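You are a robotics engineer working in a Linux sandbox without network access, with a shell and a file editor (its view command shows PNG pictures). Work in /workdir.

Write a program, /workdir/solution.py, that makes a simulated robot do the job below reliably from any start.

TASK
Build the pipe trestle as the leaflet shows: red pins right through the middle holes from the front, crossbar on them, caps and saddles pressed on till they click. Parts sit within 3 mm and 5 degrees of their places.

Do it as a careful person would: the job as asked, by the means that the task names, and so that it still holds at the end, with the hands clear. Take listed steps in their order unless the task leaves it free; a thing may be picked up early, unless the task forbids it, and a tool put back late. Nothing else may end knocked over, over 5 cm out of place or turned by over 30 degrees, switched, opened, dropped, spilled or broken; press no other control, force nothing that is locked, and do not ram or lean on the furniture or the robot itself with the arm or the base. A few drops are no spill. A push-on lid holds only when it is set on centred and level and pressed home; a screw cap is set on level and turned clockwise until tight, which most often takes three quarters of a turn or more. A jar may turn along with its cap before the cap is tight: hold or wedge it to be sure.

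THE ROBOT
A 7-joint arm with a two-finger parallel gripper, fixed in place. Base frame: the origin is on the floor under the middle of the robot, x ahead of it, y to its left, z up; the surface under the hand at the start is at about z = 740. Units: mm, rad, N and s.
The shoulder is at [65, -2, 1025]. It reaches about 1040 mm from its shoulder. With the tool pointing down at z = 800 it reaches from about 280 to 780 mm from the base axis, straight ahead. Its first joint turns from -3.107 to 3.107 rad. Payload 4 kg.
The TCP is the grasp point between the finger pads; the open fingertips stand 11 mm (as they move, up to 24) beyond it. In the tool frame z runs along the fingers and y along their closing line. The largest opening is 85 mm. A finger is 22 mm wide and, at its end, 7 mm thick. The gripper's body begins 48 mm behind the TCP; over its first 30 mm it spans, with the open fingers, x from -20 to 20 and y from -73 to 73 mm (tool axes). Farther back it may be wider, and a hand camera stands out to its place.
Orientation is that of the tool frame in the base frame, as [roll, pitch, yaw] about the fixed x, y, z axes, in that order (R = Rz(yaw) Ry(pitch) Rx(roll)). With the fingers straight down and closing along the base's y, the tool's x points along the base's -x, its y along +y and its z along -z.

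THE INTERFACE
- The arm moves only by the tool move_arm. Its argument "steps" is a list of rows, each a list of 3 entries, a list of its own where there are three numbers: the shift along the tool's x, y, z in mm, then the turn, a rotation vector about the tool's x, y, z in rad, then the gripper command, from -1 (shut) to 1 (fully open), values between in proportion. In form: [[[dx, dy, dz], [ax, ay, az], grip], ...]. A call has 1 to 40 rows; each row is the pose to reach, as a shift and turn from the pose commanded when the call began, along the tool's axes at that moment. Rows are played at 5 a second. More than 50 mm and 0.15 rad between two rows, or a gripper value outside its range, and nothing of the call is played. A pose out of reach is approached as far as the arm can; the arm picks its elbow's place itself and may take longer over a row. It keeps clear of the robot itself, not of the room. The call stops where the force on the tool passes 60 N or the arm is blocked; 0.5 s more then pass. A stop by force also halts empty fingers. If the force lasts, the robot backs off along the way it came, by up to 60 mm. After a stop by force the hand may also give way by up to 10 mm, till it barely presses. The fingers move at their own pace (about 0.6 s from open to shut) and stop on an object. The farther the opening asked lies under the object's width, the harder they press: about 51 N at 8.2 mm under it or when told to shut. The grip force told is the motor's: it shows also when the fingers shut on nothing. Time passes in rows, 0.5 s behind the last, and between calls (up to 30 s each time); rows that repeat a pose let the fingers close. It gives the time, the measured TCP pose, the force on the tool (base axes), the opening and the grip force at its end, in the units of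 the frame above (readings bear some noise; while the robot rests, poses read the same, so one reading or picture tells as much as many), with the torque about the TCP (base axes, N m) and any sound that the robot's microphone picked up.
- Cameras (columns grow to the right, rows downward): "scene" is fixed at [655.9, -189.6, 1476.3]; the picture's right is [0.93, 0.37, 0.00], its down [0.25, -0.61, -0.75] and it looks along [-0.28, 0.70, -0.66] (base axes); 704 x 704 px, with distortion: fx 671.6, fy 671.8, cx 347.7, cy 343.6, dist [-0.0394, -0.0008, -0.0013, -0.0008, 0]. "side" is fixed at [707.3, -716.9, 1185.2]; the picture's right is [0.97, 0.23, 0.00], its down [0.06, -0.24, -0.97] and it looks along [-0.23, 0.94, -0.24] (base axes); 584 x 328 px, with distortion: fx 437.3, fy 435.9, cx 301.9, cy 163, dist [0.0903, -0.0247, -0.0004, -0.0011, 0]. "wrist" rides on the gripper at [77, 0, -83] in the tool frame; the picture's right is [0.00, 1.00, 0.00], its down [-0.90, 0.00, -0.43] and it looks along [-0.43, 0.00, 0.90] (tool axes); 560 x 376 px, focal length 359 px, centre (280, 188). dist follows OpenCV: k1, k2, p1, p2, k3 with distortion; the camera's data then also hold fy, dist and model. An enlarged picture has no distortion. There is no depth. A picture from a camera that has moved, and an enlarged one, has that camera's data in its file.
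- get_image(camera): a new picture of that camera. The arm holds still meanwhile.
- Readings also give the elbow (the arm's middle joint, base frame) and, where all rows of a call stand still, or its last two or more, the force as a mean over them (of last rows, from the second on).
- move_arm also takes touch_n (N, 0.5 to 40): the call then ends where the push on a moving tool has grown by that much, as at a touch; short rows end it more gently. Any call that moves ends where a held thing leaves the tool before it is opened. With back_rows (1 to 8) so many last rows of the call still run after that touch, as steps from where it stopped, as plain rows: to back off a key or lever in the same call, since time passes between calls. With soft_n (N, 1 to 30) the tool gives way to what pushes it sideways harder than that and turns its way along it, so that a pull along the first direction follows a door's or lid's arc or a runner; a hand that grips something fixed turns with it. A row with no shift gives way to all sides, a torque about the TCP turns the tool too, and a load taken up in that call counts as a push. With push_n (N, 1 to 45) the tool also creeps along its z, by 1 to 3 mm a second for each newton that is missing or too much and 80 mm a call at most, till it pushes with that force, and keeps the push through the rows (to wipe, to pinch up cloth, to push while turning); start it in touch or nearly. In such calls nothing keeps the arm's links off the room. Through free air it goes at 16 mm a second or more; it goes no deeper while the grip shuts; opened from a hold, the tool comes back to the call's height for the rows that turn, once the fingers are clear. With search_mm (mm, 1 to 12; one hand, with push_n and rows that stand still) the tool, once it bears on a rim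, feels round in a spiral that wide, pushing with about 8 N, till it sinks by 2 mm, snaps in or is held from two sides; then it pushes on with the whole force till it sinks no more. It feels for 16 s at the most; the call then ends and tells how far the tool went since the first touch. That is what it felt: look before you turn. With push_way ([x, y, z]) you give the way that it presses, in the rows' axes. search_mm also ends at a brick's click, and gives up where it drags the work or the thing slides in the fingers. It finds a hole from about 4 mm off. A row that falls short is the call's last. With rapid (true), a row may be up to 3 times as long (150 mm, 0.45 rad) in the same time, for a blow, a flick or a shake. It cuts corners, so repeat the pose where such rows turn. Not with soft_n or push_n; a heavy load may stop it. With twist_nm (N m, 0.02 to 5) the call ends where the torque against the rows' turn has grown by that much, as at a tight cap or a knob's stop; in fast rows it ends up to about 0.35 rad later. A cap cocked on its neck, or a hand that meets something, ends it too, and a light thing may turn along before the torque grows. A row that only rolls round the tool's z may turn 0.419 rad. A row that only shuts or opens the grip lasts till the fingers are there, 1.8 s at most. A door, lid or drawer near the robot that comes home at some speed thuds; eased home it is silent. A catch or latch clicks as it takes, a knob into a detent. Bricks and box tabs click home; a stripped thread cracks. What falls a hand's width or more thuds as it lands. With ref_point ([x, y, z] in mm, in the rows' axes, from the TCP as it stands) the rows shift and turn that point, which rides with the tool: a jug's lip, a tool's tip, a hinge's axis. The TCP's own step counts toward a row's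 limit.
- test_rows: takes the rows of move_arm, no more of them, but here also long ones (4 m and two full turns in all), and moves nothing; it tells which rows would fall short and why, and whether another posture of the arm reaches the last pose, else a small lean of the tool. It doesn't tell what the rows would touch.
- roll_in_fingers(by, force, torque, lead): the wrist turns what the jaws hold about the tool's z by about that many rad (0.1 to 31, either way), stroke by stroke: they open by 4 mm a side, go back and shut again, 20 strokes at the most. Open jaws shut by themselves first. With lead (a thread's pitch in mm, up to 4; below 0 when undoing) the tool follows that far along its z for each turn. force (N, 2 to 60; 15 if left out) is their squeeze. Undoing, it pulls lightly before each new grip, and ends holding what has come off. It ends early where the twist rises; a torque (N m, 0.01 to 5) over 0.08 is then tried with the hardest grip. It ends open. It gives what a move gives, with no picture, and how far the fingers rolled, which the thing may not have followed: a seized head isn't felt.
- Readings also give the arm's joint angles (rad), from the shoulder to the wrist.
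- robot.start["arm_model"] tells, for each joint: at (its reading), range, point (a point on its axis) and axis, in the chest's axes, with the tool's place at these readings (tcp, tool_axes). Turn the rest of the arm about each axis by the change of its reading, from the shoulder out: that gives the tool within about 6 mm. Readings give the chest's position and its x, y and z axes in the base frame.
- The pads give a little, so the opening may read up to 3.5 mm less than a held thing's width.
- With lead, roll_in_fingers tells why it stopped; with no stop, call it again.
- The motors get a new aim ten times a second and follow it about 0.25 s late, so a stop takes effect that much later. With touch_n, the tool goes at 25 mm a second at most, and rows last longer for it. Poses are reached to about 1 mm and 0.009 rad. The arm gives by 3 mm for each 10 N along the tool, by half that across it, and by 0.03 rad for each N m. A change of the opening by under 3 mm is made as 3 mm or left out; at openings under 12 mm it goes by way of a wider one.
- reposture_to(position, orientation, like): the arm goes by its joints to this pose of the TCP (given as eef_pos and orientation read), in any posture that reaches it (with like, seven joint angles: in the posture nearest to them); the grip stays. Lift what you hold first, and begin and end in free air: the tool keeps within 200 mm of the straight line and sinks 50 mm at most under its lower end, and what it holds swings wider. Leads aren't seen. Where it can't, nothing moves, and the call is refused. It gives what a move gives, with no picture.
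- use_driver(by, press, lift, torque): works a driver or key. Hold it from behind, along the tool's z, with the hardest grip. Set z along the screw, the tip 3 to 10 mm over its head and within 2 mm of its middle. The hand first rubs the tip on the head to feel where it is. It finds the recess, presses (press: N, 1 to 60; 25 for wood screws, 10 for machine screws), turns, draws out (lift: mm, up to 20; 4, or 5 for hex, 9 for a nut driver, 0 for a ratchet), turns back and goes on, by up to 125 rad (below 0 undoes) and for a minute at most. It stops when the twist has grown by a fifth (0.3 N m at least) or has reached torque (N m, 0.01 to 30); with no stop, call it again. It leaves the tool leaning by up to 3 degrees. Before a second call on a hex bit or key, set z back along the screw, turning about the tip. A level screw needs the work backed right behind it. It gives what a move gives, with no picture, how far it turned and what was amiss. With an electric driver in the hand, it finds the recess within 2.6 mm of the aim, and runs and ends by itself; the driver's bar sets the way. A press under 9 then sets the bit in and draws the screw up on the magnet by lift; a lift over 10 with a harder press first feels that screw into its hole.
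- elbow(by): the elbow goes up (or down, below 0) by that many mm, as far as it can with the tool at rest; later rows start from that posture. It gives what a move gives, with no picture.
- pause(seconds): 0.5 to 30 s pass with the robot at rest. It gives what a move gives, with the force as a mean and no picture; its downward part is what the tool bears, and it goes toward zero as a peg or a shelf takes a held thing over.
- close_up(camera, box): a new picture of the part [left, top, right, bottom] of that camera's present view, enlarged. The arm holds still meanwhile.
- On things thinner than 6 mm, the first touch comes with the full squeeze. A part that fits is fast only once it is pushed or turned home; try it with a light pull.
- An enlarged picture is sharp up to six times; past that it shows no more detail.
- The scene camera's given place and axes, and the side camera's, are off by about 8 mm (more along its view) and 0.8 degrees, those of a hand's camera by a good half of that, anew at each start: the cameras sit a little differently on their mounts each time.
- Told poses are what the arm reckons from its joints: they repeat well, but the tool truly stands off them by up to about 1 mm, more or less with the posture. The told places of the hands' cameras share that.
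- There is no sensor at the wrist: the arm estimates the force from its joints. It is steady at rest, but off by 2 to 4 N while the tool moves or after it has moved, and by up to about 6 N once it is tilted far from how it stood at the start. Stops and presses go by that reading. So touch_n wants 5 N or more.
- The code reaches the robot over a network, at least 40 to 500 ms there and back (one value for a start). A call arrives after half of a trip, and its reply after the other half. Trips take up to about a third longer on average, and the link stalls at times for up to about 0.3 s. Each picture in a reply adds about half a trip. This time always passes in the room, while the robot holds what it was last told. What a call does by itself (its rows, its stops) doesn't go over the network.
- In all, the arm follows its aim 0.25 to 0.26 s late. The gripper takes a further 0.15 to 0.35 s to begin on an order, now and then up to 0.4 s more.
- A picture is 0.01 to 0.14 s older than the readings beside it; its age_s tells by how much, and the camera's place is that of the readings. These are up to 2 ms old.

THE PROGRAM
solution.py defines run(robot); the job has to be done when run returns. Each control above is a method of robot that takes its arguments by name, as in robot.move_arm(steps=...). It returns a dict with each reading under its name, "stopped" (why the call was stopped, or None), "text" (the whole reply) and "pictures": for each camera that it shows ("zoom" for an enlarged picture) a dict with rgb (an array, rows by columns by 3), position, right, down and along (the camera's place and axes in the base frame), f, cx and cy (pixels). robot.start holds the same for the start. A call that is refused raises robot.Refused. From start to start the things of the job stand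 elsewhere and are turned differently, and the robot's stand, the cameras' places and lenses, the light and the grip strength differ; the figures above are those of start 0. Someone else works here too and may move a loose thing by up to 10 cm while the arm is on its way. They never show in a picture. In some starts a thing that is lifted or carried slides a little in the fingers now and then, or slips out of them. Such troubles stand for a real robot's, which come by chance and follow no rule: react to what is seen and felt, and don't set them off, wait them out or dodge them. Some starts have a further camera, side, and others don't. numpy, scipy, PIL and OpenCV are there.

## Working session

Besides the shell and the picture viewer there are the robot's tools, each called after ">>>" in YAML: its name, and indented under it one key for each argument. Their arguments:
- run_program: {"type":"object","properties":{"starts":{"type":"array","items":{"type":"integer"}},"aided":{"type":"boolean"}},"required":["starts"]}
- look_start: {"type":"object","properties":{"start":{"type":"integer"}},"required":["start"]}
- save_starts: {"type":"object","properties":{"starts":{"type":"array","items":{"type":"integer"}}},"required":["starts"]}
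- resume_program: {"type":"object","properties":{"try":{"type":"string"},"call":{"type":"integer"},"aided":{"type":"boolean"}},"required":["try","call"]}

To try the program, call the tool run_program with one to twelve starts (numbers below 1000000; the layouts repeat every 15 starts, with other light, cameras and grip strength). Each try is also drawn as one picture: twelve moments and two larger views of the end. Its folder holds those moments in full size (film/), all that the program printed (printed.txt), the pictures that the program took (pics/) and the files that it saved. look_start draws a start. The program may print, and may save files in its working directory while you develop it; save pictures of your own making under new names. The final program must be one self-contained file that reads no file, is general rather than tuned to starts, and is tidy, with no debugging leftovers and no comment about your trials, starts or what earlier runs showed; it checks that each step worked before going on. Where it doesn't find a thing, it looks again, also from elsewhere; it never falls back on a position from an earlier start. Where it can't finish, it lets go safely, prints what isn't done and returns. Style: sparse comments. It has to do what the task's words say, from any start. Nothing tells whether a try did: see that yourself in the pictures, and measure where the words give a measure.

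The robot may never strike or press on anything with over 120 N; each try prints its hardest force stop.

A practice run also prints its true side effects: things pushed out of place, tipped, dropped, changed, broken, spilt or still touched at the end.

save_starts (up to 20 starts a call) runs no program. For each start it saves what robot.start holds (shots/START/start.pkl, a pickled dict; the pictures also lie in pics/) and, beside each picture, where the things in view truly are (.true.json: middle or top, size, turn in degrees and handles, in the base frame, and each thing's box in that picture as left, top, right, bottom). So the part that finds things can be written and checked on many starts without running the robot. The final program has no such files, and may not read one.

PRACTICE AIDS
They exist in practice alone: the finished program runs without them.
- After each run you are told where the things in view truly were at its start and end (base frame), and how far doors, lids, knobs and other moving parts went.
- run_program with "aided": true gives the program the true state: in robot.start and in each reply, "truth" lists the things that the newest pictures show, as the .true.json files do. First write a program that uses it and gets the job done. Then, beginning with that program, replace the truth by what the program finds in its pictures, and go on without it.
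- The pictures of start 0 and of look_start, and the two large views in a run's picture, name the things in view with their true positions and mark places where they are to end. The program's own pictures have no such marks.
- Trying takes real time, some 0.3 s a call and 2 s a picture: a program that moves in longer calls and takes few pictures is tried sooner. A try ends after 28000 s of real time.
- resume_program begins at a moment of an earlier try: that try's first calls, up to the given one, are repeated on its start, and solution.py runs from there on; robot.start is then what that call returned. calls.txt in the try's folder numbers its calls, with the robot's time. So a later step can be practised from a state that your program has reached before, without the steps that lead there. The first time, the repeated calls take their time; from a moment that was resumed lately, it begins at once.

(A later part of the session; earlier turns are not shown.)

>>> run_program:
  starts: [113,117,120,121,122,123,124,126]

```text
start 113: the program ran to its end; ended at 3779 s after 1535 calls; force stops 0; side effects: tr cap0 on the floor; picture: runs/023_start113/film.png
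truly, at the start (base frame, mm): trestle foot middle [443.0, 298.0, 767.0], turned 6.0 degrees; sleeved crossbar middle [228.0, 413.0, 758.0], turned -150.0 degrees; trestle post middle [357.0, 552.0, 825.0], turned 101.0 degrees; locking pin middle [474.0, 68.0, 755.0], turned -48.0 degrees; trestle post middle [186.0, 507.0, 825.0], turned -174.0 degrees; locking pin middle [515.0, 23.0, 755.0], turned -48.0 degrees; post cap middle [583.0, 152.0, 750.0], turned 86.0 degrees; pipe saddle middle [688.0, 267.0, 755.0], turned -46.0 degrees; post cap middle [639.0, 236.0, 750.0], turned -19.0 degrees; pipe saddle middle [746.0, 238.0, 755.0], turned -30.0 degrees; pin rest middle [492.0, 43.0, 748.0], turned -48.0 degrees; leaflet middle [649.0, 559.0, 873.0], turned -59.0 degrees
truly, at the end (base frame, mm): trestle foot middle [443.0, 298.0, 767.0], turned 6.0 degrees; sleeved crossbar middle [442.0, 298.0, 869.0], turned -174.0 degrees; trestle post middle [343.0, 288.0, 837.0], turned 96.0 degrees; locking pin middle [344.0, 276.0, 846.0], turned 6.0 degrees; trestle post middle [542.0, 309.0, 837.0], turned 96.0 degrees; locking pin middle [544.0, 297.0, 846.0], turned 6.0 degrees; post cap middle [487.0, -83.0, 10.0], turned -78.0 degrees; pipe saddle middle [688.0, 267.0, 755.0], turned -46.0 degrees; post cap middle [343.0, 288.0, 921.0], turned -84.0 degrees; pipe saddle middle [746.0, 238.0, 755.0], turned -30.0 degrees
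truly, parts that move: brown sample box lid flap turns from 90 (shut) to 0 (open) degrees: 0 at the start, 0 to 0 on the way, 0 at the end; brown sample box left lid wing turns from 90 (shut) to 0 (open) degrees: 0 at the start, 0 to 0 on the way, 0 at the end
left post: the post slipped out of the fingers
left post: the post slipped out of the fingers
left cap: the cap slipped out of the fingers
right cap: the cap is not to be seen
right cap: the cap lies where no grip suits it
right cap: the cap is not to be seen
right cap: the cap is not to be seen
right cap: the cap lies where no grip suits it
right cap: the cap is not to be seen
right cap: the cap is not to be seen
right cap: the cap is not to be seen
right cap: the cap is not to be seen
right cap: the cap lies where no grip suits it
right cap: the cap is not to be seen
Stopped: the right cap could not be fitted. Not done: right cap, left saddle, right saddle

start 117: the program ran to its end; ended at 564 s after 298 calls; force stops 0; side effects: none; picture: runs/023_start117/film.png
truly, at the start (base frame, mm): trestle foot middle [471.0, 344.0, 767.0], turned 46.0 degrees; sleeved crossbar middle [241.0, 511.0, 758.0], turned -149.0 degrees; trestle post middle [167.0, 743.0, 825.0], turned 169.0 degrees; locking pin middle [496.0, 189.0, 755.0], turned -52.0 degrees; trestle post middle [381.0, 611.0, 825.0], turned -133.0 degrees; locking pin middle [533.0, 142.0, 755.0], turned -52.0 degrees; post cap middle [586.0, 256.0, 750.0], turned -167.0 degrees; pipe saddle middle [667.0, 352.0, 755.0], turned -78.0 degrees; post cap middle [607.0, 120.0, 750.0], turned -50.0 degrees; pipe saddle middle [719.0, 293.0, 755.0], turned -30.0 degrees; pin rest middle [512.0, 163.0, 748.0], turned -52.0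 degrees
truly, at the end (base frame, mm): trestle foot middle [471.0, 346.0, 767.0], turned 46.0 degrees; sleeved crossbar middle [471.0, 346.0, 869.0], turned -134.0 degrees; trestle post middle [540.0, 418.0, 837.0], turned 136.0 degrees; locking pin middle [410.0, 266.0, 846.0], turned 46.0 degrees; trestle post middle [401.0, 274.0, 837.0], turned -134.0 degrees; locking pin middle [548.0, 409.0, 846.0], turned 45.0 degrees; post cap middle [401.0, 274.0, 921.0], turned -134.0 degrees; pipe saddle middle [446.0, 320.0, 883.0], turned -134.0 degrees; post cap middle [540.0, 418.0, 921.0], turned 46.0 degrees; pipe saddle middle [496.0, 372.0, 883.0], turned 46.0 degrees; pin rest middle [512.0, 163.0, 748.0], turned -52.0 degrees
truly, parts that move: brown sample box lid flap turns from 90 (shut) to 0 (open) degrees: 0 at the start, 0 to 0 on the way, 0 at the end; brown sample box left lid wing turns from 90 (shut) to 0 (open) degrees: 0 at the start, 0 to 0 on the way, 0 at the end; brown sample box lid turns from 90 (shut) to 0 (open) degrees: 0 at the start, 0 to 0 on the way, 0 at the end
crossbar: the crossbar could not be gripped
The trestle is built.

start 120: the program ran to its end; ended at 954 s after 403 calls; force stops 0; side effects: none; picture: runs/023_start120/film.png
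truly, at the start (base frame, mm): trestle foot middle [503.0, 413.0, 767.0], turned -131.0 degrees; sleeved crossbar middle [372.0, 602.0, 758.0], turned -73.0 degrees; trestle post middle [349.0, 409.0, 825.0], turned -137.0 degrees; locking pin middle [552.0, 274.0, 755.0], turned -59.0 degrees; trestle post middle [191.0, 669.0, 825.0], turned -108.0 degrees; locking pin middle [582.0, 223.0, 755.0], turned -59.0 degrees; post cap middle [592.0, 366.0, 750.0], turned -29.0 degrees; pipe saddle middle [667.0, 394.0, 755.0], turned -46.0 degrees; post cap middle [674.0, 313.0, 750.0], turned 116.0 degrees; pipe saddle middle [756.0, 399.0, 755.0], turned -146.0 degrees
truly, at the end (base frame, mm): trestle foot middle [505.0, 411.0, 767.0], turned -130.0 degrees; sleeved crossbar middle [506.0, 411.0, 869.0], turned -130.0 degrees; trestle post middle [570.0, 487.0, 837.0], turned -130.0 degrees; locking pin middle [561.0, 495.0, 846.0], turned -130.0 degrees; trestle post middle [441.0, 335.0, 837.0], turned -130.0 degrees; locking pin middle [432.0, 343.0, 846.0], turned -130.0 degrees; post cap middle [570.0, 487.0, 921.0], turned -40.0 degrees; pipe saddle middle [483.0, 384.0, 883.0], turned -130.0 degrees; post cap middle [441.0, 335.0, 921.0], turned 140.0 degrees; pipe saddle middle [529.0, 439.0, 883.0], turned -130.0 degrees; pin rest middle [564.0, 247.0, 748.0], turned -59.0 degrees
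truly, parts that move: brown sample box lid flap turns from 90 (shut) to 0 (open) degrees: 0 at the start, 0 to 0 on the way, 0 at the end; brown sample box left lid wing turns from 90 (shut) to 0 (open) degrees: 0 at the start, 0 to 0 on the way, 0 at the end; brown sample box lid turns from 90 (shut) to 0 (open) degrees: 0 at the start, 0 to 0 on the way, 0 at the end; brown sample box right lid wing turns from 90 (shut) to 0 (open) degrees: 0 at the start, 0 to 0 on the way, 0 at the end
crossbar: the crossbar slipped out of the fingers
left saddle: the saddle slipped out of the fingers
The trestle is built.

start 121: the program ran to its end; ended at 600 s after 303 calls; force stops 0; side effects: none; picture: runs/023_start121/film.png
truly, at the start (base frame, mm): trestle foot middle [368.0, 491.0, 767.0], turned 138.0 degrees; sleeved crossbar middle [106.0, 583.0, 758.0], turned -40.0 degrees; trestle post middle [275.0, 399.0, 825.0], turned -101.0 degrees; locking pin middle [427.0, 222.0, 755.0], turned -65.0 degrees; trestle post middle [269.0, 714.0, 825.0], turned -109.0 degrees; locking pin middle [453.0, 167.0, 755.0], turned -65.0 degrees; post cap middle [549.0, 282.0, 750.0], turned -109.0 degrees; pipe saddle middle [592.0, 421.0, 755.0], turned -64.0 degrees; post cap middle [577.0, 216.0, 750.0], turned -47.0 degrees; pipe saddle middle [685.0, 434.0, 755.0], turned -74.0 degrees; pin rest middle [437.0, 193.0, 748.0], turned -65.0 degrees; nut carton middle [711.0, 81.0, 749.0], turned 42.0 degrees; washer carton middle [788.0, 159.0, 749.0], turned 42.0 degrees; brown sample box lid flap middle [806.0, 29.0, 741.0], turned to 0.0 degrees (shut 90.0, open 0.0)
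truly, at the end (base frame, mm): trestle foot middle [368.0, 491.0, 767.0], turned 138.0 degrees; sleeved crossbar middle [368.0, 491.0, 869.0], turned -42.0 degrees; trestle post middle [442.0, 424.0, 837.0], turned -132.0 degrees; locking pin middle [450.0, 432.0, 846.0], turned 138.0 degrees; trestle post middle [294.0, 558.0, 837.0], turned -132.0 degrees; locking pin middle [302.0, 566.0, 846.0], turned 138.0 degrees; post cap middle [442.0, 424.0, 921.0], turned -132.0 degrees; pipe saddle middle [394.0, 466.0, 883.0], turned -42.0 degrees; post cap middle [294.0, 558.0, 921.0], turned -42.0 degrees; pipe saddle middle [341.0, 514.0, 883.0], turned -42.0 degrees; pin rest middle [437.0, 193.0, 748.0], turned -65.0 degrees
truly, parts that move: brown sample box lid flap turns from 90 (shut) to 0 (open) degrees: 0 at the start, 0 to 0 on the way, 0 at the end; brown sample box right lid wing turns from 90 (shut) to 0 (open) degrees: 0 at the start, 0 to 0 on the way, 0 at the end; brown sample box lid turns from 90 (shut) to 0 (open) degrees: 0 at the start, 0 to 0 on the way, 0 at the end
left cap: the cap could not be gripped
The trestle is built.

start 122: the program ran to its end; ended at 632 s after 339 calls; force stops 0; side effects: none; picture: runs/023_start122/film.png
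truly, at the start (base frame, mm): trestle foot middle [509.0, 475.0, 767.0], turned 133.0 degrees; sleeved crossbar middle [214.0, 430.0, 758.0], turned -53.0 degrees; trestle post middle [345.0, 511.0, 825.0], turned -67.0 degrees; locking pin middle [565.0, 180.0, 755.0], turned 161.0 degrees; trestle post middle [388.0, 241.0, 825.0], turned 133.0 degrees; locking pin middle [624.0, 152.0, 755.0], turned -47.0 degrees; post cap middle [692.0, 208.0, 750.0], turned -52.0 degrees; pipe saddle middle [712.0, 345.0, 755.0], turned -33.0 degrees; post cap middle [711.0, 123.0, 750.0], turned -10.0 degrees; pipe saddle middle [784.0, 283.0, 755.0], turned -64.0 degrees
truly, at the end (base frame, mm): trestle foot middle [508.0, 474.0, 767.0], turned 133.0 degrees; sleeved crossbar middle [508.0, 474.0, 869.0], turned -47.0 degrees; trestle post middle [440.0, 547.0, 837.0], turned -47.0 degrees; locking pin middle [585.0, 409.0, 846.0], turned 133.0 degrees; trestle post middle [576.0, 401.0, 837.0], turned 133.0 degrees; locking pin middle [448.0, 555.0, 846.0], turned 133.0 degrees; post cap middle [576.0, 401.0, 921.0], turned -47.0 degrees; pipe saddle middle [532.0, 447.0, 883.0], turned 133.0 degrees; post cap middle [440.0, 547.0, 921.0], turned 43.0 degrees; pipe saddle middle [483.0, 500.0, 883.0], turned -47.0 degrees
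truly, parts that move: brown sample box lid flap turns from 90 (shut) to 0 (open) degrees: 0 at the start, 0 to 0 on the way, 0 at the end; brown sample box lid turns from 90 (shut) to 0 (open) degrees: 0 at the start, 0 to 0 on the way, 0 at the end; brown sample box left lid wing turns from 90 (shut) to 0 (open) degrees: 0 at the start, 0 to 0 on the way, 0 at the end; brown sample box right lid wing turns from 90 (shut) to 0 (open) degrees: 0 at the start, 0 to 0 on the way, 0 at the end
right pin: the pin is not where it was
The trestle is built.

start 123: the program ran to its end; ended at 563 s after 317 calls; force stops 0; side effects: none; picture: runs/023_start123/film.png
truly, at the start (base frame, mm): trestle foot middle [552.0, 112.0, 767.0], turned -114.0 degrees; sleeved crossbar middle [375.0, 335.0, 758.0], turned -80.0 degrees; trestle post middle [374.0, -17.0, 825.0], turned -109.0 degrees; locking pin middle [404.0, -174.0, 755.0], turned -100.0 degrees; trestle post middle [575.0, 333.0, 825.0], turned 66.0 degrees; locking pin middle [393.0, -233.0, 755.0], turned -100.0 degrees; post cap middle [548.0, -172.0, 750.0], turned -78.0 degrees; pipe saddle middle [649.0, -168.0, 755.0], turned 179.0 degrees; post cap middle [605.0, -249.0, 750.0], turned -72.0 degrees; pipe saddle middle [689.0, -230.0, 755.0], turned -86.0 degrees
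truly, at the end (base frame, mm): trestle foot middle [552.0, 112.0, 767.0], turned -114.0 degrees; sleeved crossbar middle [552.0, 113.0, 869.0], turned -114.0 degrees; trestle post middle [511.0, 21.0, 837.0], turned -114.0 degrees; locking pin middle [583.0, 209.0, 846.0], turned -114.0 degrees; trestle post middle [593.0, 204.0, 837.0], turned -24.0 degrees; locking pin middle [501.0, 26.0, 846.0], turned -114.0 degrees; post cap middle [593.0, 204.0, 921.0], turned -114.0 degrees; pipe saddle middle [568.0, 145.0, 883.0], turned -114.0 degrees; post cap middle [511.0, 21.0, 921.0], turned -114.0 degrees; pipe saddle middle [538.0, 80.0, 883.0], turned 66.0 degrees; leaflet middle [814.0, 35.0, 873.0], turned -81.0 degrees
truly, parts that move: brown sample box lid flap turns from 90 (shut) to 0 (open) degrees: 0 at the start, 0 to 0 on the way, 0 at the end; brown sample box left lid wing turns from 90 (shut) to 0 (open) degrees: 0 at the start, 0 to 0 on the way, 0 at the end; brown sample box lid turns from 90 (shut) to 0 (open) degrees: 0 at the start, 0 to 0 on the way, 0 at the end; brown sample box right lid wing turns from 90 (shut) to 0 (open) degrees: 0 at the start, 0 to 0 on the way, 0 at the end
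right post: the hand did not get to its place
The trestle is built.

start 124: the program ran to its end; ended at 904 s after 435 calls; force stops 0; side effects: none; picture: runs/023_start124/film.png
truly, at the start (base frame, mm): trestle foot middle [451.0, 326.0, 767.0], turned 136.0 degrees; sleeved crossbar middle [227.0, 370.0, 758.0], turned 127.0 degrees; trestle post middle [217.0, 266.0, 825.0], turned -104.0 degrees; locking pin middle [545.0, 99.0, 755.0], turned -72.0 degrees; trestle post middle [283.0, 506.0, 825.0], turned 162.0 degrees; locking pin middle [564.0, 42.0, 755.0], turned -72.0 degrees; post cap middle [648.0, 170.0, 750.0], turned 177.0 degrees; pipe saddle middle [687.0, 231.0, 755.0], turned 55.0 degrees; post cap middle [743.0, 181.0, 750.0], turned -73.0 degrees; pipe saddle middle [782.0, 281.0, 755.0], turned -10.0 degrees; leaflet middle [623.0, 521.0, 873.0], turned -47.0 degrees; pin rest middle [551.0, 69.0, 748.0], turned -72.0 degrees
truly, at the end (base frame, mm): trestle foot middle [428.0, 307.0, 767.0], turned 147.0 degrees; sleeved crossbar middle [428.0, 307.0, 869.0], turned -33.0 degrees; trestle post middle [512.0, 253.0, 837.0], turned -123.0 degrees; locking pin middle [518.0, 263.0, 846.0], turned 148.0 degrees; trestle post middle [344.0, 361.0, 837.0], turned 147.0 degrees; locking pin middle [349.0, 371.0, 846.0], turned -31.0 degrees; post cap middle [512.0, 253.0, 921.0], turned 147.0 degrees; pipe saddle middle [458.0, 287.0, 883.0], turned -33.0 degrees; post cap middle [344.0, 361.0, 921.0], turned -33.0 degrees; pipe saddle middle [398.0, 326.0, 883.0], turned 148.0 degrees; leaflet middle [623.0, 521.0, 873.0], turned -47.0 degrees
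truly, parts that move: brown sample box lid flap turns from 90 (shut) to 0 (open) degrees: 0 at the start, 0 to 0 on the way, 0 at the end; brown sample box left lid wing turns from 90 (shut) to 0 (open) degrees: 0 at the start, 0 to 0 on the way, 0 at the end; brown sample box right lid wing turns from 90 (shut) to 0 (open) degrees: 0 at the start, 0 to 0 on the way, 0 at the end; brown sample box lid turns from 90 (shut) to 0 (open) degrees: 0 at the start, 0 to 0 on the way, 0 at the end
right pin: the pin does not sit right
The trestle is built.

start 126: the program ran to its end; ended at 830 s after 393 calls; force stops 0; side effects: none; picture: runs/023_start126/film.png
truly, at the start (base frame, mm): trestle foot middle [391.0, 511.0, 767.0], turned 131.0 degrees; sleeved crossbar middle [285.0, 441.0, 758.0], turned 128.0 degrees; trestle post middle [599.0, 448.0, 825.0], turned -4.0 degrees; locking pin middle [524.0, 213.0, 755.0], turned -21.0 degrees; trestle post middle [255.0, 373.0, 825.0], turned -114.0 degrees; locking pin middle [580.0, 192.0, 755.0], turned -21.0 degrees; post cap middle [617.0, 290.0, 750.0], turned -35.0 degrees; pipe saddle middle [511.0, 345.0, 755.0], turned -129.0 degrees; post cap middle [731.0, 280.0, 750.0], turned -48.0 degrees; pipe saddle middle [690.0, 362.0, 755.0], turned -70.0 degrees; pin rest middle [551.0, 199.0, 748.0], turned -21.0 degrees
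truly, at the end (base frame, mm): trestle foot middle [391.0, 511.0, 767.0], turned 131.0 degrees; sleeved crossbar middle [391.0, 511.0, 869.0], turned 131.0 degrees; trestle post middle [457.0, 436.0, 837.0], turned 41.0 degrees; locking pin middle [466.0, 443.0, 846.0], turned 131.0 degrees; trestle post middle [325.0, 586.0, 837.0], turned -139.0 degrees; locking pin middle [334.0, 594.0, 846.0], turned 131.0 degrees; post cap middle [457.0, 436.0, 921.0], turned -49.0 degrees; pipe saddle middle [414.0, 484.0, 883.0], turned -49.0 degrees; post cap middle [325.0, 586.0, 921.0], turned -49.0 degrees; pipe saddle middle [367.0, 538.0, 883.0], turned 131.0 degrees
truly, parts that move: brown sample box lid flap turns from 90 (shut) to 0 (open) degrees: 0 at the start, 0 to 0 on the way, 0 at the end; brown sample box left lid wing turns from 90 (shut) to 0 (open) degrees: 0 at the start, 0 to 0 on the way, 0 at the end; brown sample box right lid wing turns from 90 (shut) to 0 (open) degrees: 0 at the start, 0 to 0 on the way, 0 at the end
right pin: the pin slipped out of the fingers
crossbar: the crossbar slipped out of the fingers
The trestle is built.
```

```bash
cd /workdir && tools/drops.sh 023 | cut -c1-1500; grep -n -E "cap" runs/023_start113/log.txt | sed -n 1,60p | cut -c1-220
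```

```text
== 023_start113 [1535] cpu 306.77 Stopped: the right cap could not be fitted. Not done: right cap, left saddle, right saddle
  [53]SLIP st1:401,451,755/t90/0.97 R373 st2:450,450,755/t90/0.90 R265 st3:452,450,825/t0/0.82 [138]SLIP st4:x st5:x st6:583,152,750/t0/0.86 pos pos pin pin cro [311]SLIP st7:x st8:x st9:343,287,936/t4/0.41 st10:x st11:x st12:x cap st13:x st14:x [478]<is not to be seen> [489]<lies where no grip suits it> st15:x st16:x st17:541,308,902/t27/0.51 st18:x st19:x st20:x st21:x st22:x st23:x [633]<is not to be seen> st24:x st25:544,306,918/t18/0.39 st26:x st27:x st28:x st29:x st30:x st31:x [780]<is not to be seen> [791]<lies where no grip suits it> st32:x st33:541,309,908/t21/0.40 st34:x st35:x st36:x st37:x st38:x st39:x [931]<is not to be seen> st40:x st41:x st42:543,315,918/t18/0.36 st43:x st44:x st45:x st46:x st47:x st48:x [1086]<is not to be seen> st49:x st50:542,313,908/t14/0.41 st51:x st52:x st53:x st54:x st55:x st56:x [1228]<is not to be seen> st57:x st58:542,308,910/t31/0.38 st59:x st60:x st61:x st62:x st63:x st64:x [1376]<is not to be seen> [1387]<lies where no grip suits it> st65:x st66:x st67:543,307,910/t27/0.38 st68:x st69:x st70:x st71:x st72:x st73:x [1533]<is not to be seen>
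== 023_start117 [298] cpu 29.34 The trestle is built.
  pos pos pin pin [157]<could not be gripped> cro cap cap sad sad sad
== 023_start120 [403] cpu 90.38 The trestle is built.
  pos pos pin pin [180]SLIP cro cap cap R110 st1:360,480,756/t0/0.96 [289]SLIP st2:286,505,756/t180/0.94 R496 st3:210,540,760/t90/0.77 R253 st4:120,540,754/t0/1.00 sad sad
== 023_start121 [303] cpu 43.67 The trestle is built.
  pos pos pin pin cro [171]<could not be gripped> cap cap sad sad R131 st1:600,360,756/t0/0.98 sad
== 023_start122 [339] cpu 43.32 The trestle is built.
  st1:345,510,825/t0/0.93 pos pos pin(4 2 1.00) pin [136]<is not where it was> pin(6 1 0.98) pin cro cap cap sad sad R130 st2:660,270,756/t0/0.99 sad
== 023_start123 [317] cpu 26.62 The trestle is built.
  pos [76]<the hand did not get to its place> st1:539,419,825/t0/0.94 pos pin pin cro(4 1 0.64) cro cap cap sad sad sad
== 023_start124 [435] cpu 74.25 The trestle is built.
  pos pos pin pin(0 0 0.05) [157]<does not sit right> st1:378,503,749/t0/0.82 st2:x st3:x st4:x st5:x pin cro cap cap sad R187 st6:691,60,756/t0/0.93 sad sad
== 023_start126 [393] cpu 59.75 The trestle is built.
  UNTWIST pos pos pin [129]SLIP pin(6 3 1.00) pin(2 1 0.37) [192]SLIP st1:x st2:x st3:x cro cap cap sad R111 st4:630,360,756/t0/0.83 sad
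32:[40] search cap 0.49/0.98/78 0.37/0.86/124 0.31/0.36/-11 0.30/0.41/-5 0.30/0.73/26 0.29/0.29/-26 best cap (638.9 236.2 750.5) yaw 70.5 tilt 0.0 sc 0.86 ev 125
43:[40] thing cap (638.9 236.2 750.5) yaw 70.5 tilt 0.0 sc 0.86 ev 125
44:[40] thing cap (582.7 152.1 750.5) yaw 85.9 tilt 0.0 sc 0.98 ev 79
69:[62] fit#9 cap (582.7 151.5 750.5) yaw 86.2 tilt 0.0 sc 0.96 ev 28 
85:[68] thing cap (638.9 236.2 750.5) yaw 70.5 tilt 0.0 sc 0.86 ev 125
86:[68] thing cap (582.7 151.5 750.5) yaw 86.2 tilt 0.0 sc 0.96 ev 28
186:[147] fit#27 cap (582.7 151.5 750.5) yaw 86.2 tilt 0.0 sc 0.00 ev 0 
188:[147] search cap 0.16/0.18/-53 0.13/0.09/-76 0.12/0.10/-37 0.12/0.14/-64 0.12/0.09/-69 0.11/0.08/-87 best cap (333.3 360.4 750.5) yaw 55.9 tilt 0.0 sc 0.10 ev -38
189:[147] search cap 0.20/0.29/-28 0.20/0.39/-6 0.18/0.71/26 0.17/0.49/1 0.16/0.81/8 0.16/0.71/26 0.15/0.05/-70 0.14/0.21/-39 0.14/0.17/-57 0.13/0.09/-77 0.13/0.11/-86 0.13/0.21/-32 0.13/0.29/-24 0.13/0.14/-61 best cap (
190:[147] blotch cap [249.   160.85 754.  ] 0.38
191:[147] blotch cap [171.   235.85 754.  ] 0.35
196:[154] study#4 cap [249. 161. 754.] -> None 
202:[161] study#5 cap [171. 236. 754.] -> None 
211:[161] thing cap (638.9 236.2 750.5) yaw 70.5 tilt 0.0 sc 0.86 ev 125
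223:[170] fit#33 cap (639.5 236.2 750.5) yaw 70.8 tilt 0.0 sc 0.95 ev 71 
225:[170] search cap 0.23/0.24/-52 0.22/0.21/-59 0.20/0.45/0 0.20/0.15/-53 0.19/0.18/-42 0.18/0.21/-12 best cap (574.6 152.2 750.5) yaw -0.8 tilt 0.0 sc 0.45 ev -0
226:[170] search cap 0.26/0.00/0 0.26/0.41/-6 0.26/0.22/-44 0.25/0.47/1 0.25/0.27/-44 0.25/0.00/0 0.23/0.00/0 0.23/0.23/-53 0.23/0.31/-31 0.23/0.28/-39 0.22/0.70/4 0.22/0.25/-48 0.22/0.21/-65 0.22/0.35/-25 best cap (577.
227:[170] blotch cap [ 21.   388.85 754.  ] 0.25
228:[170] blotch cap [399.    10.85 754.  ] 0.24
233:[177] study#6 cap [577. 153. 757.] -> cap (583.0 152.5 750.5) yaw -4.3 tilt 0.0 sc 0.86 ev 141 
242:[177] thing cap (639.5 236.2 750.5) yaw 70.8 tilt 0.0 sc 0.95 ev 71
244:[177] thing cap (583.0 152.5 750.5) yaw -4.3 tilt 0.0 sc 0.86 ev 141
442:[299] plan left cap cost 9.61 rests 0 direct True w 34 [ 0.   0.  16.5] lean 0.00 side 0.00
445:[302] fit#79 cap (582.6 152.2 750.5) yaw -4.4 tilt 0.0 sc 1.00 ev 73 
446:[302] fit#80 cap (582.6 152.2 750.5) yaw -4.4 tilt 0.0 sc 1.00 ev 73 
450:[306] fit#81 cap (582.6 152.3 750.5) yaw -4.4 tilt 0.0 sc 0.97 ev 60 
451:[306] fit#82 cap (582.6 152.3 750.5) yaw -4.4 tilt 0.0 sc 0.97 ev 60 
457:[311] !! trouble left cap the cap slipped out of the fingers
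465:[320] fit#85 cap (639.1 236.3 750.5) yaw 70.7 tilt 0.0 sc 0.91 ev 94 
466:[320] search cap 0.24/0.30/-33 0.22/0.16/-54 0.22/0.16/-49 0.19/0.22/-45 0.19/0.12/-62 0.19/0.12/-62 best cap (477.1 86.4 750.5) yaw 53.3 tilt 0.0 sc 0.30 ev -33
467:[320] search cap 0.29/0.32/-23 0.27/0.37/-14 0.26/0.19/-53 0.24/0.41/-3 0.24/0.46/0 0.24/0.13/-57 0.23/0.25/-35 0.23/0.14/-49 0.23/0.16/-48 0.22/0.20/-49 0.22/0.21/-50 0.22/0.21/-46 0.22/0.19/-50 0.22/0.13/-69 best c
468:[320] blotch cap [366.83  47.7  754.  ] 0.31
469:[320] blotch cap [333.83  77.7  754.  ] 0.30
474:[327] study#7 cap [367.  48. 754.] -> None 
480:[334] study#8 cap [334.  78. 754.] -> None 
487:[342] in place? cap (343.1 286.7 935.7) yaw 5.4 tilt 4.1 sc 0.41 ev -13 short 15.26 aside 1.48 askew 0.07
488:[342] study#9 cap [343. 288. 910.] -> cap (343.1 286.7 935.7) yaw 5.4 tilt 4.1 sc 0.41 ev -13 
494:[350] search cap 0.36/0.50/1 0.32/0.21/-12 0.30/0.13/-14 0.28/0.54/3 0.26/0.28/-17 0.26/0.40/-7 0.25/0.21/-21 0.25/0.52/3 0.24/0.35/-11 0.24/0.10/-29 0.24/0.18/-24 0.23/0.37/-11 0.23/0.26/-11 0.23/0.33/-11 best cap (
503:[350] thing cap (639.1 236.3 750.5) yaw 70.7 tilt 0.0 sc 0.91 ev 94
512:[360] fit#88 cap (639.2 236.3 750.5) yaw 70.7 tilt 0.0 sc 0.91 ev 141 
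513:[360] search cap 0.37/0.38/-5 0.37/0.49/3 0.27/0.26/-11 0.26/0.27/-58 0.26/0.21/-19 0.24/0.50/3 best cap (772.4 -72.5 750.5) yaw 41.9 tilt 0.0 sc 0.50 ev 4
514:[360] search cap 0.41/0.46/0 0.39/0.60/4 0.38/0.30/-12 0.37/0.48/0 0.37/0.41/-1 0.37/0.51/4 0.37/0.47/0 0.37/0.26/-14 0.37/0.31/-10 0.34/0.47/1 0.33/0.23/-18 0.32/0.45/0 0.30/0.40/-3 0.27/0.33/-35 best cap (764.3 -65
515:[360] blotch cap [ 516.83 -102.3   754.  ] 0.27
520:[368] study#10 cap [ 517. -102.  754.] -> None 
529:[368] thing cap (639.2 236.3 750.5) yaw 70.7 tilt 0.0 sc 0.91 ev 141
545:[391] fit#91 cap (639.2 236.3 750.5) yaw 70.7 tilt 0.0 sc 0.94 ev 151 
546:[391] search cap 0.35/0.37/-14 0.33/0.46/2 0.31/0.49/4 0.28/0.35/-20 0.28/0.51/10 0.27/0.27/-37 best cap (772.3 -72.8 750.5) yaw 41.3 tilt 0.0 sc 0.51 ev 11
547:[391] search cap 0.35/0.40/-5 0.35/0.37/-15 0.33/0.46/2 0.33/0.44/0 0.33/0.32/-35 0.32/0.43/-2 0.28/0.43/-2 0.28/0.23/-41 0.28/0.28/-29 0.27/0.28/-45 0.26/0.88/4 0.26/0.28/-30 0.25/0.26/-29 0.24/0.46/0 best cap (636.
548:[391] blotch cap [ 61. 744. 754.] 0.35
549:[391] blotch cap [-50. 462. 754.] 0.32
555:[400] study#11 cap [ 61. 744. 754.] -> None 
562:[409] study#12 cap [-50. 462. 754.] -> None 
563:[409] plan left cap cost 11.80 rests 0 direct True w 34 [ 0.   0.  16.5] lean 0.00 side 0.00
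567:[414] fit#92 cap (639.0 236.0 750.5) yaw 70.6 tilt 0.0 sc 1.00 ev 73 
568:[414] fit#93 cap (639.0 236.0 750.5) yaw 70.6 tilt 0.0 sc 1.00 ev 73 
573:[419] fit#94 cap (639.2 236.1 750.5) yaw 70.6 tilt 0.0 sc 0.95 ev 58 
574:[419] fit#95 cap (639.2 236.1 750.5) yaw 70.6 tilt 0.0 sc 0.95 ev 58 
581:[426] fit#97 cap (343.3 288.5 962.7) yaw 6.1 tilt 0.3 sc 0.73 ev 21 
582:[426] hold sunk cap shift [-0.01  0.11 -0.21] turn [0. 0. 0.] sc 0.73 ev 21
583:[426] hold swung cap shift [-0.06  0.12 -0.16] turn [0. 0. 0.] sc 0.73 ev 21
```

View /workdir/runs/023_start113/film.png

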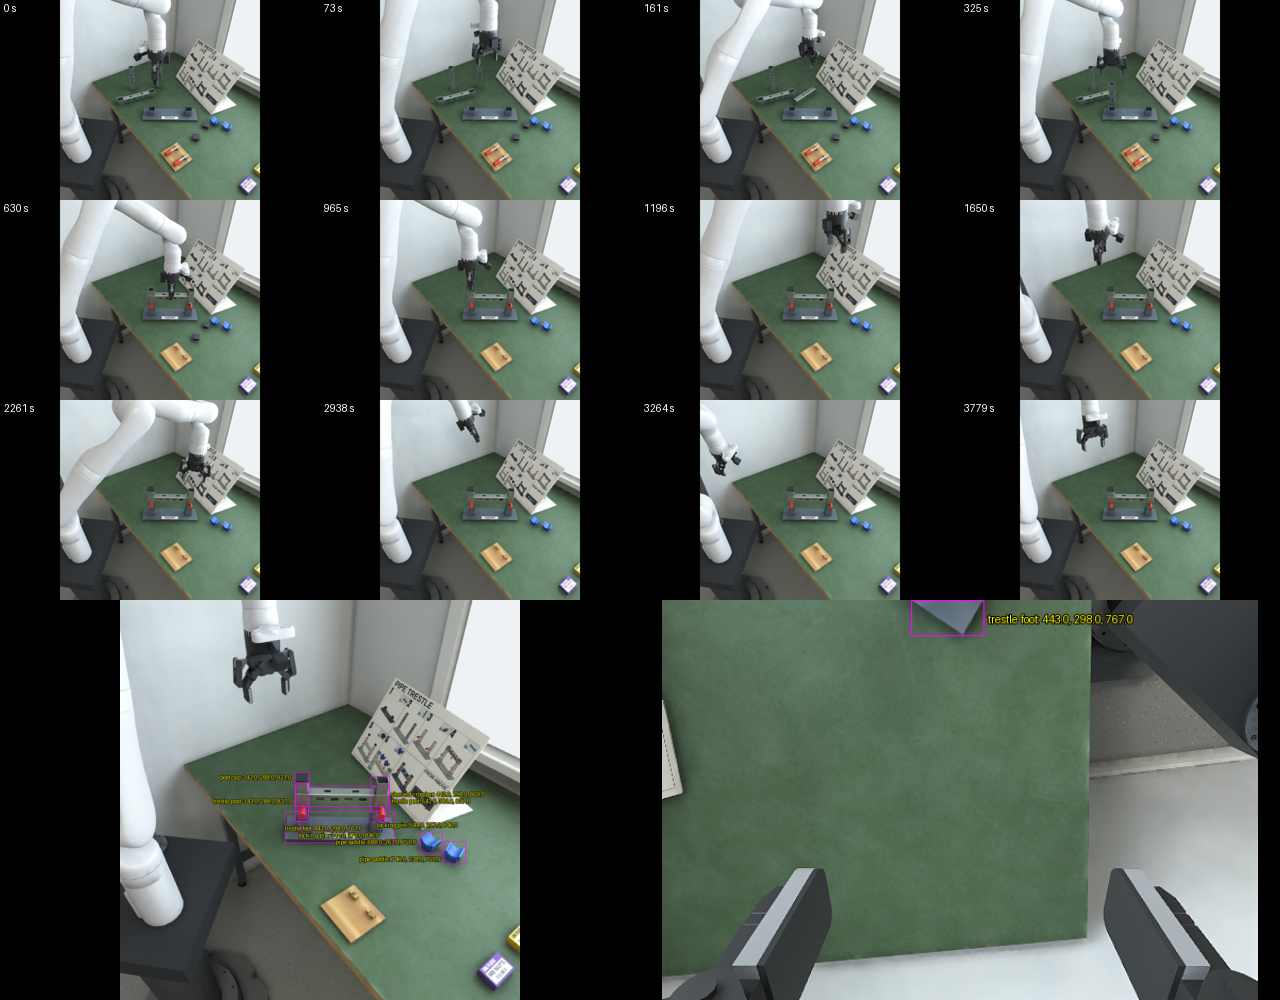

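```bash
cd /workdir && sed -n 440,460p runs/023_start113/log.txt | cut -c1-260; grep -n -E "^(30[5-9]|31[0-2])\b" runs/023_start113/calls.txt | cut -c1-200; echo; grep -n "" runs/023_start124/log.txt | sed -n '/plan right pin/,/trouble/p' | cut -c1-240 | head -90
```

```text
[299] fit#78 crossbar (442.6 298.7 868.2) yaw 5.9 tilt 0.4 sc 0.78 ev 104 
[299] !! misfit crossbar short -1.26 aside 0.66 askew 0.44 score 0.78 clicked False
[299] plan left cap cost 9.61 rests 0 direct True w 34 [ 0.   0.  16.5] lean 0.00 side 0.00
[300]   mv t=646 22 [583.4 152.6 896. ] err [ 0.4  0.1 -0.3] [4. 2. 6.] F [ 1. -1.  1.] w 50.80 j3,7 0.08 -0.30   
[301]   mv t=648 5 [583.  152.6 839.2] err [0.  0.1 0.5] [4. 2. 6.] F [0. 1. 0.] w 50.80 j3,7 0.07 -0.30   
[302] fit#79 cap (582.6 152.2 750.5) yaw -4.4 tilt 0.0 sc 1.00 ev 73 
[302] fit#80 cap (582.6 152.2 750.5) yaw -4.4 tilt 0.0 sc 1.00 ev 73 
[303]   mv t=649 2 [582.8 151.7 818.7] err [ 0.2 -0.5 -0. ] [ 4. -0. -1.] F [1. 0. 1.] w 50.80 j3,7 0.07 -0.30   
[304]   mv t=652 4 [582.9 152.4 768.3] err [ 0.3  0.2 -0.4] [ 4. -0. -1.] F [ 0. -0.  1.] w 50.80 j3,7 0.07 -0.30 {'touch_n': 10}  
[305]   mv t=654 4 [583.  152.5 768.6] err [ 0.4  0.3 -0.1] [ 4. -0. -1.] F [ 0. -0.  1.] w 50.80 j3,7 0.07 -0.30   
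[306] fit#81 cap (582.6 152.3 750.5) yaw -4.4 tilt 0.0 sc 0.97 ev 60 
[306] fit#82 cap (582.6 152.3 750.5) yaw -4.4 tilt 0.0 sc 0.97 ev 60 
[307]   mv t=656 3 [583.  152.5 768.6] err [ 0.4  0.3 -0.1] [ 4. -0. -1.] F [ 0. -0.  1.] w 34.10 j3,7 0.07 -0.30   
[308]   mv t=657 4 [582.2 152.7 799.2] err [-0.4  0.5  0.5] [ 4. -0. -1.] F [-0.  1. -1.] w 34.10 j3,7 0.07 -0.30   
[309]   mv t=660 22 [504.1 217.8 977.2] err [185.8 -67.3   0.2] [  -5.   -5. -121.] F [ 1. -0.  0.] w 22.40 j3,7 0.05 -0.46  stopped in row 10: the held thing left the tool; the commanded pose is now the measured one heard: thud | stopped in row 10: the held t
[310]   mv t=662 3 [503.8 217.9 977.2] err [-0.3  0.1  0. ] [0. 0. 0.] F [0. 0. 1.] w 41.10 j3,7 0.05 -0.46   heard: thud
[311]   mv t=664 6 [ 503.7  217.2 1022.6] err [ 0.1 -1.   0.4] [0. 0. 0.] F [-1.  0. -1.] w 41.10 j3,7 0.05 -0.46   
[311] !! trouble left cap the cap slipped out of the fingers
[312]   mv t=668 20 [496.9 192.  970.6] err [ 0.2 -0.3  0.2] [-2. -1. -3.] F [1. 0. 1.] w 85.10 j3,7 0.46 -2.06   
[315]   mv t=674 17 [528.6 208.6 970.3] err [-0.1 -0.2 -0.1] [-1.  2. -4.] F [-0. -0.  0.] w 85.10 j3,7 0.09 -0.72   
[317]   mv t=678 18 [511.9 242.8 970.6] err [-0.1 -0.   0.2] [ 2. -0.  1.] F [ 1. -1.  0.] w 85.10 j3,7 -0.30 0.64   
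305:305 653.6 s move_arm
306:306 653.8 s close_up
307:307 655.7 s move_arm
308:308 657.2 s move_arm
309:309 659.9 s move_arm
310:310 661.6 s move_arm
311:311 663.5 s move_arm
312:312 668.2 s move_arm

170:[126] plan right pin cost 77.52 rests 0 direct True w 18 [ 0. -4.  0.] lean 0.00 side 1.00
171:[127]   mv t=243 22 [573.9 144.8 978. ] err [-0.6  1.1  0.4] [-0.  2.  2.] F [-1.  0.  0.] w 34.00 j3,7 0.11 -1.02   
172:[128]   mv t=248 22 [533.5  33.4 843.1] err [-0.9  0.8  0.3] [-0. -0. -0.] F [-1. -1.  1.] w 34.30 j3,7 -0.12 0.18   
173:[129] fit#29 pin (563.7 41.8 755.0) yaw -71.4 tilt 0.0 sc 0.94 ev 47 
174:[129] fit#30 pin (563.7 41.8 755.0) yaw -71.4 tilt 0.0 sc 0.94 ev 47 
175:[130]   mv t=250 2 [534.3  32.2 822.9] err [-0.1  0.2  0.1] [-0.  2. -3.] F [-0. -0.  0.] w 34.30 j3,7 -0.11 0.17   
176:[131]   mv t=252 4 [534.   32.1 772.7] err [-0.4  0.1 -0.1] [-0.  2. -3.] F [-1. -1.  1.] w 34.00 j3,7 -0.09 0.16 {'touch_n': 10}  
177:[132]   mv t=254 4 [534.1  32.2 773.3] err [-0.3  0.2  0.5] [-0.  2. -3.] F [-1. -1.  1.] w 34.00 j3,7 -0.09 0.16   
178:[133] fit#31 pin (563.9 42.0 755.0) yaw -71.5 tilt 0.0 sc 0.90 ev 44 
179:[133] fit#32 pin (564.1 42.0 755.0) yaw -71.7 tilt 0.0 sc 0.90 ev 44 
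180:[134]   mv t=256 3 [534.1  32.2 773.3] err [-0.3  0.2  0.5] [-0.  2. -3.] F [-1. -0.  1.] w 17.60 j3,7 -0.09 0.16   
181:[135]   mv t=257 4 [534.   31.8 803.4] err [-0.4 -0.2  0.6] [-0.  2. -3.] F [ 0. -0. -1.] w 17.60 j3,7 -0.10 0.17   
182:[136]   mv t=260 8 [533.8 114.2 821.8] err [0.2 0.6 0.1] [ 3. -1.  1.] F [-1. -0.  1.] w 17.60 j3,7 -0.27 0.56   
183:[137]   mv t=265 22 [474.6 305.3 975.6] err [ 0.2  0.4 -0.4] [ 1.  0. -1.] F [-0. -1. -0.] w 17.60 j3,7 -0.73 1.76   
184:[138]   mv t=269 16 [388.  421.1 976.9] err [-0.   0.6  0.9] [4. 2. 2.] F [-2.  0. -1.] w 17.60 j3,7 -0.93 2.49   
185:[139] fit#33 post (379.4 395.3 837.0) yaw 136.4 tilt 0.0 sc 0.99 ev 62 
186:[141]   mv t=274 11 [446.2 472.2 865.2] err [-0.2  1.   0.3] [ 0.  3. -0.] F [-1. -1. -1.] w 17.60 j3,7 -0.36 2.73   
187:[142] fit#34 pin (427.4 447.1 847.4) yaw 136.5 tilt 11.3 sc 0.76 ev 16 
188:[142] hold sunk pin shift [-0.   -0.05 -0.04] turn [0. 0. 0.] sc 0.76 ev 15
189:[142] hold swung pin shift [ 0.9  -0.08 -0.97] turn [0. 0. 0.] sc 0.86 ev 21
190:[142] hold swung pin shift [ 0.38 -0.08  2.21] turn [-0.   -4.86  0.  ] sc 0.93 ev 24
191:[142] hold swung pin shift [-0.03 -0.08  2.92] turn [ 0.  -5.4 -0. ] sc 0.91 ev 23
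192:[142] hold swung pin shift [-0.21 -0.09  3.24] turn [ 0.   -5.66 -0.  ] sc 0.91 ev 23
193:[142] hold swung pin shift [-2.93 -0.19  7.77] turn [ 0.   -9.27 -0.  ] sc 0.84 ev 19
194:[142] hold swung pin shift [-3.07 -0.19  8.02] turn [ 0.   -9.52 -0.  ] sc 0.83 ev 18
195:[142] hold swung pin shift [-5.55 -0.82 15.79] turn [ -0.  -27.9  -0. ] sc 0.78 ev 9
196:[142] hold chosen pin shift [ 0.38 -0.08  2.21] turn [-0.   -4.86  0.  ] sc 0.78 ev 9
197:[143]   mv t=276 4 [441.1 466.4 864.4] err [-0.5  0.3 -0. ] [6. 1. 0.] F [-0. -1. -0.] w 17.60 j3,7 -0.36 2.76   
198:[144]   mv t=277 4 [442.6 465.7 864.4] err [ 0.4 -0.   0.1] [ 1. -1.  1.] F [-1. -0.  0.] w 17.60 j3,7 -0.36 2.76   
199:[145]   mv t=278 4 [441.  466.7 864.4] err [0.4 0.2 0.2] [-3.  1.  1.] F [-1. -1. -0.] w 17.60 j3,7 -0.36 2.76   
200:[146] stage -5 0.00
201:[146] stage picture 35
202:[147]   mv t=281 7 [432.4 458.3 866.5] err [1.1 3.1 2.1] [ 5. -5.  0.] F [2. 5. 0.] w 17.60 j3,7 -0.37 2.73 {'touch_n': 9}  
203:[148] stage 10 1.50
204:[148] stage picture 36
205:[149]   mv t=283 7 [420.6 442.5 862.5] err [-1.1 -2.5 -1.9] [-8.  6. -0.] F [ 0.  1. -1.] w 17.60 j3,7 -0.37 2.72 {'touch_n': 9}  
206:[150] stage 24 -2.50
207:[150] stage picture 37
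208:[151]   mv t=285 5 [413.3 436.6 865.2] err [1.3 1.7 0.8] [ 7. -6.  0.] F [ 4.  5. -2.] w 17.60 j3,7 -0.38 2.69 {'touch_n': 9}  
209:[152] stage 38 0.00
210:[152] stage picture 38
211:[153]   mv t=287 5 [404.  427.7 864.7] err [-0.4  0.8  0.3] [ 0. -0.  0.] F [ 1.  3. -1.] w 17.60 j3,7 -0.38 2.68 {'touch_n': 8}  
212:[153] left right pin -3.71 [ 3.19  2.09 -0.3 ] F [ 1.2  3.2 -0.9]
213:[154]   mv t=289 3 [403.4 426.9 864.4] err [-1.  0. -0.] [ 0. -0.  0.] F [-1. -0. -0.] w 29.20 j3,7 -0.38 2.68   
214:[155]   mv t=290 6 [398.4 435.7 908.7] err [-1.1 -0.   0.3] [ 1. -1. -0.] F [-1. -0. -1.] w 29.20 j3,7 -0.40 2.70   
215:[156]   mv t=292 5 [434.9 468.9 897. ] err [-0.4  0.   0.3] [-1. -2. -1.] F [-1. -0.  0.] w 29.20 j3,7 -0.38 2.76   
216:[157] fit#39 pin (387.0 403.3 847.0) yaw 136.5 tilt 0.0 sc 0.05 ev -23 
217:[157] !! misfit right pin short 0.00 aside 0.00 askew 0.00 score 0.05 clicked False
218:[157] !! trouble right pin the pin does not sit right
315:[241] plan right pin cost 83.20 rests 0 direct True w 18 [ 0. -4.  0.] lean 0.00 side 1.00
316:[242]   mv t=518 22 [ 324.5  551.  1100.1] err [0.1 0.1 0.1] [-1.  4.  3.] F [-1.  0. -0.] w 34.30 j3,7 -0.25 1.55   
317:[243]   mv t=524 23 [407.6 508.7 837.4] err [-0.8 -0.4  0.6] [-1.  2.  3.] F [-2.  1.  0.] w 34.30 j3,7 -0.30 2.24   
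318:[244]   mv t=525 4 [407.6 508.8 837.6] err [-0.8 -0.3  0.8] [-1.  2.  3.] F [-2.  1.  0.] w 34.30 j3,7 -0.30 2.24   
319:[245] fit#52 pin (378.3 502.4 749.0) yaw 102.9 tilt 0.0 sc 0.85 ev 39 
320:[245] fit#53 pin (378.3 502.4 749.0) yaw 102.9 tilt 0.0 sc 0.85 ev 39 
321:[246]   mv t=526 2 [407.9 509.7 817. ] err [-0.6  0.3  0.2] [-1.  2. -2.] F [-1.  0.  2.] w 34.30 j3,7 -0.27 2.24   
322:[247]   mv t=529 4 [407.8 508.8 766.8] err [-0.7 -0.6 -0. ] [-1.  2. -2.] F [-1.  0.  1.] w 34.30 j3,7 -0.27 2.23 {'touch_n': 10}  
323:[248]   mv t=530 4 [407.8 509.  767.6] err [-0.7 -0.4  0.8] [-1. -0. -2.] F [-1.  0.  1.] w 34.30 j3,7 -0.27 2.23   
324:[249]   mv t=532 4 [408.8 509.1 766.4] err [-0.4 -0.7  0.4] [-1. -0. -2.] F [-1. -0.  1.] w 34.30 j3,7 -0.27 2.23   
325:[250] fit#54 pin (378.2 502.5 749.0) yaw 103.1 tilt 0.0 sc 0.89 ev 42 
326:[250] fit#55 pin (378.2 502.5 749.0) yaw 103.2 tilt 0.0 sc 0.86 ev 39 
327:[251]   mv t=534 3 [408.8 509.1 766.5] err [ 0.3 -0.3 -0.3] [-1. -0. -2.] F [-1. -0.  1.] w 18.10 j3,7 -0.27 2.23   
328:[252]   mv t=535 4 [408.6 509.2 796.4] err [ 0.1 -0.2 -0.4] [-1. -0. -2.] F [-1.  0. -0.] w 18.10 j3,7 -0.28 2.24   
329:[253]   mv t=540 19 [389.3 421.7 975.6] err [ 0.6  0.8 -0.3] [-2.  1. -2.] F [-2.  0. -1.] w 18.10 j3,7 -0.38 2.72   
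330:[254] fit#56 post (379.6 395.4 837.0) yaw 136.4 tilt 0.0 sc 0.11 ev -39 
331:[255]   mv t=545 22 [ 416.8  370.6 1063.6] err [ 0.2  0.2 -0.3] [ 0. -1.  0.] F [-2.  1.  0.] w 18.10 j3,7 0.01 1.08   
332:[256]   mv t=550 22 [ 440.9  310.6 1063.4] err [ 0.4  0.  -0.5] [-2. -1. -1.] F [-1.  0. -0.] w 18.10 j3,7 0.53 -0.88   
333:[257]   mv t=554 16 [ 450.3  278.4 1063.4] err [ 0.6  0.6 -0.5] [ 0.  0. -1.] F [-2.  1.  0.] w 18.10 j3,7 0.82 -1.93   
334:[260]   mv t=560 17 [ 499.7  322.  1063.3] err [ 0.3  0.9 -0.6] [-4. -4. -3.] F [-1. -0. -0.] w 18.10 j3,7 0.32 -0.63   
335:[262]   mv t=564 18 [ 455.4  375.2 1063.5] err [ 0.4  0.9 -0.4] [-2.  2. -3.] F [-1. -1. -0.] w 17.60 j3,7 -0.03 0.72   
336:[264]   mv t=568 17 [ 404.   333.6 1063.5] err [ 0.5  0.4 -0.4] [-1.  0.  2.] F [-0.  0.  0.] w 17.60 j3,7 -0.35 2.11   
337:[265] views 4
338:[265] search foot 0.49/0.69/203 0.37/0.52/55 0.34/0.30/-126 0.29/0.50/43 best foot (428.1 307.0 766.7) yaw 147.5 tilt 0.0 sc 0.69 ev 203
339:[265] fit#57 foot (428.0 307.0 767.0) yaw 147.5 tilt 0.0 sc 0.74 ev 193 
340:[266]   mv t=573 14 [354.3 387.4 975.6] err [ 0.8  0.5 -0.3] [-4.  3. -3.] F [-2. -0.  2.] w 17.60 j3,7 -0.53 2.62   
341:[267] fit#58 post (344.2 361.4 837.0) yaw 147.4 tilt 0.0 sc 0.98 ev 60 
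342:[269]   mv t=578 11 [395.6 448.9 863.7] err [-0.1  0.3 -0.5] [-4. -1. -1.] F [-2.  0.  1.] w 17.60 j3,7 -0.33 2.81   
343:[270] fit#59 pin (381.8 420.6 846.8) yaw 147.4 tilt 11.7 sc 0.94 ev 25 
344:[270] hold sunk pin shift [ 0.01 -0.1  -0.11] turn [0. 0. 0.] sc 0.94 ev 25
345:[270] hold swung pin shift [ 0.2  -0.09 -0.32] turn [0. 0. 0.] sc 0.94 ev 25
346:[270] hold swung pin shift [-0.29 -0.12  0.63] turn [ 0.   -0.89  0.  ] sc 0.93 ev 25
347:[270] hold swung pin shift [-0.59 -0.12  1.14] turn [ 0.   -1.24 -0.  ] sc 0.93 ev 23
348:[270] hold swung pin shift [-0.87 -0.13  1.64] turn [-0.   -1.59  0.  ] sc 0.92 ev 23
349:[270] hold swung pin shift [-1.47 -0.19  2.66] turn [-0.   -2.27  0.  ] sc 0.91 ev 22
350:[270] hold swung pin shift [-4.14 -0.7  11.34] turn [ -0.   -15.73  -0.  ] sc 0.61 ev 7
351:[270] hold swung pin shift [-6.16 -0.83 15.48] turn [  0.   -24.64   0.  ] sc 0.75 ev 8
352:[270] hold chosen pin shift [ 0.01 -0.1  -0.11] turn [0. 0. 0.] sc 0.75 ev 8
353:[271]   mv t=579 4 [391.2 441.2 863.4] err [ 0.4  0.1 -0.6] [-4. -1. -1.] F [-1.  1.  1.] w 17.60 j3,7 -0.33 2.80   
354:[272] stage -5 0.00
355:[272] stage picture 60
```

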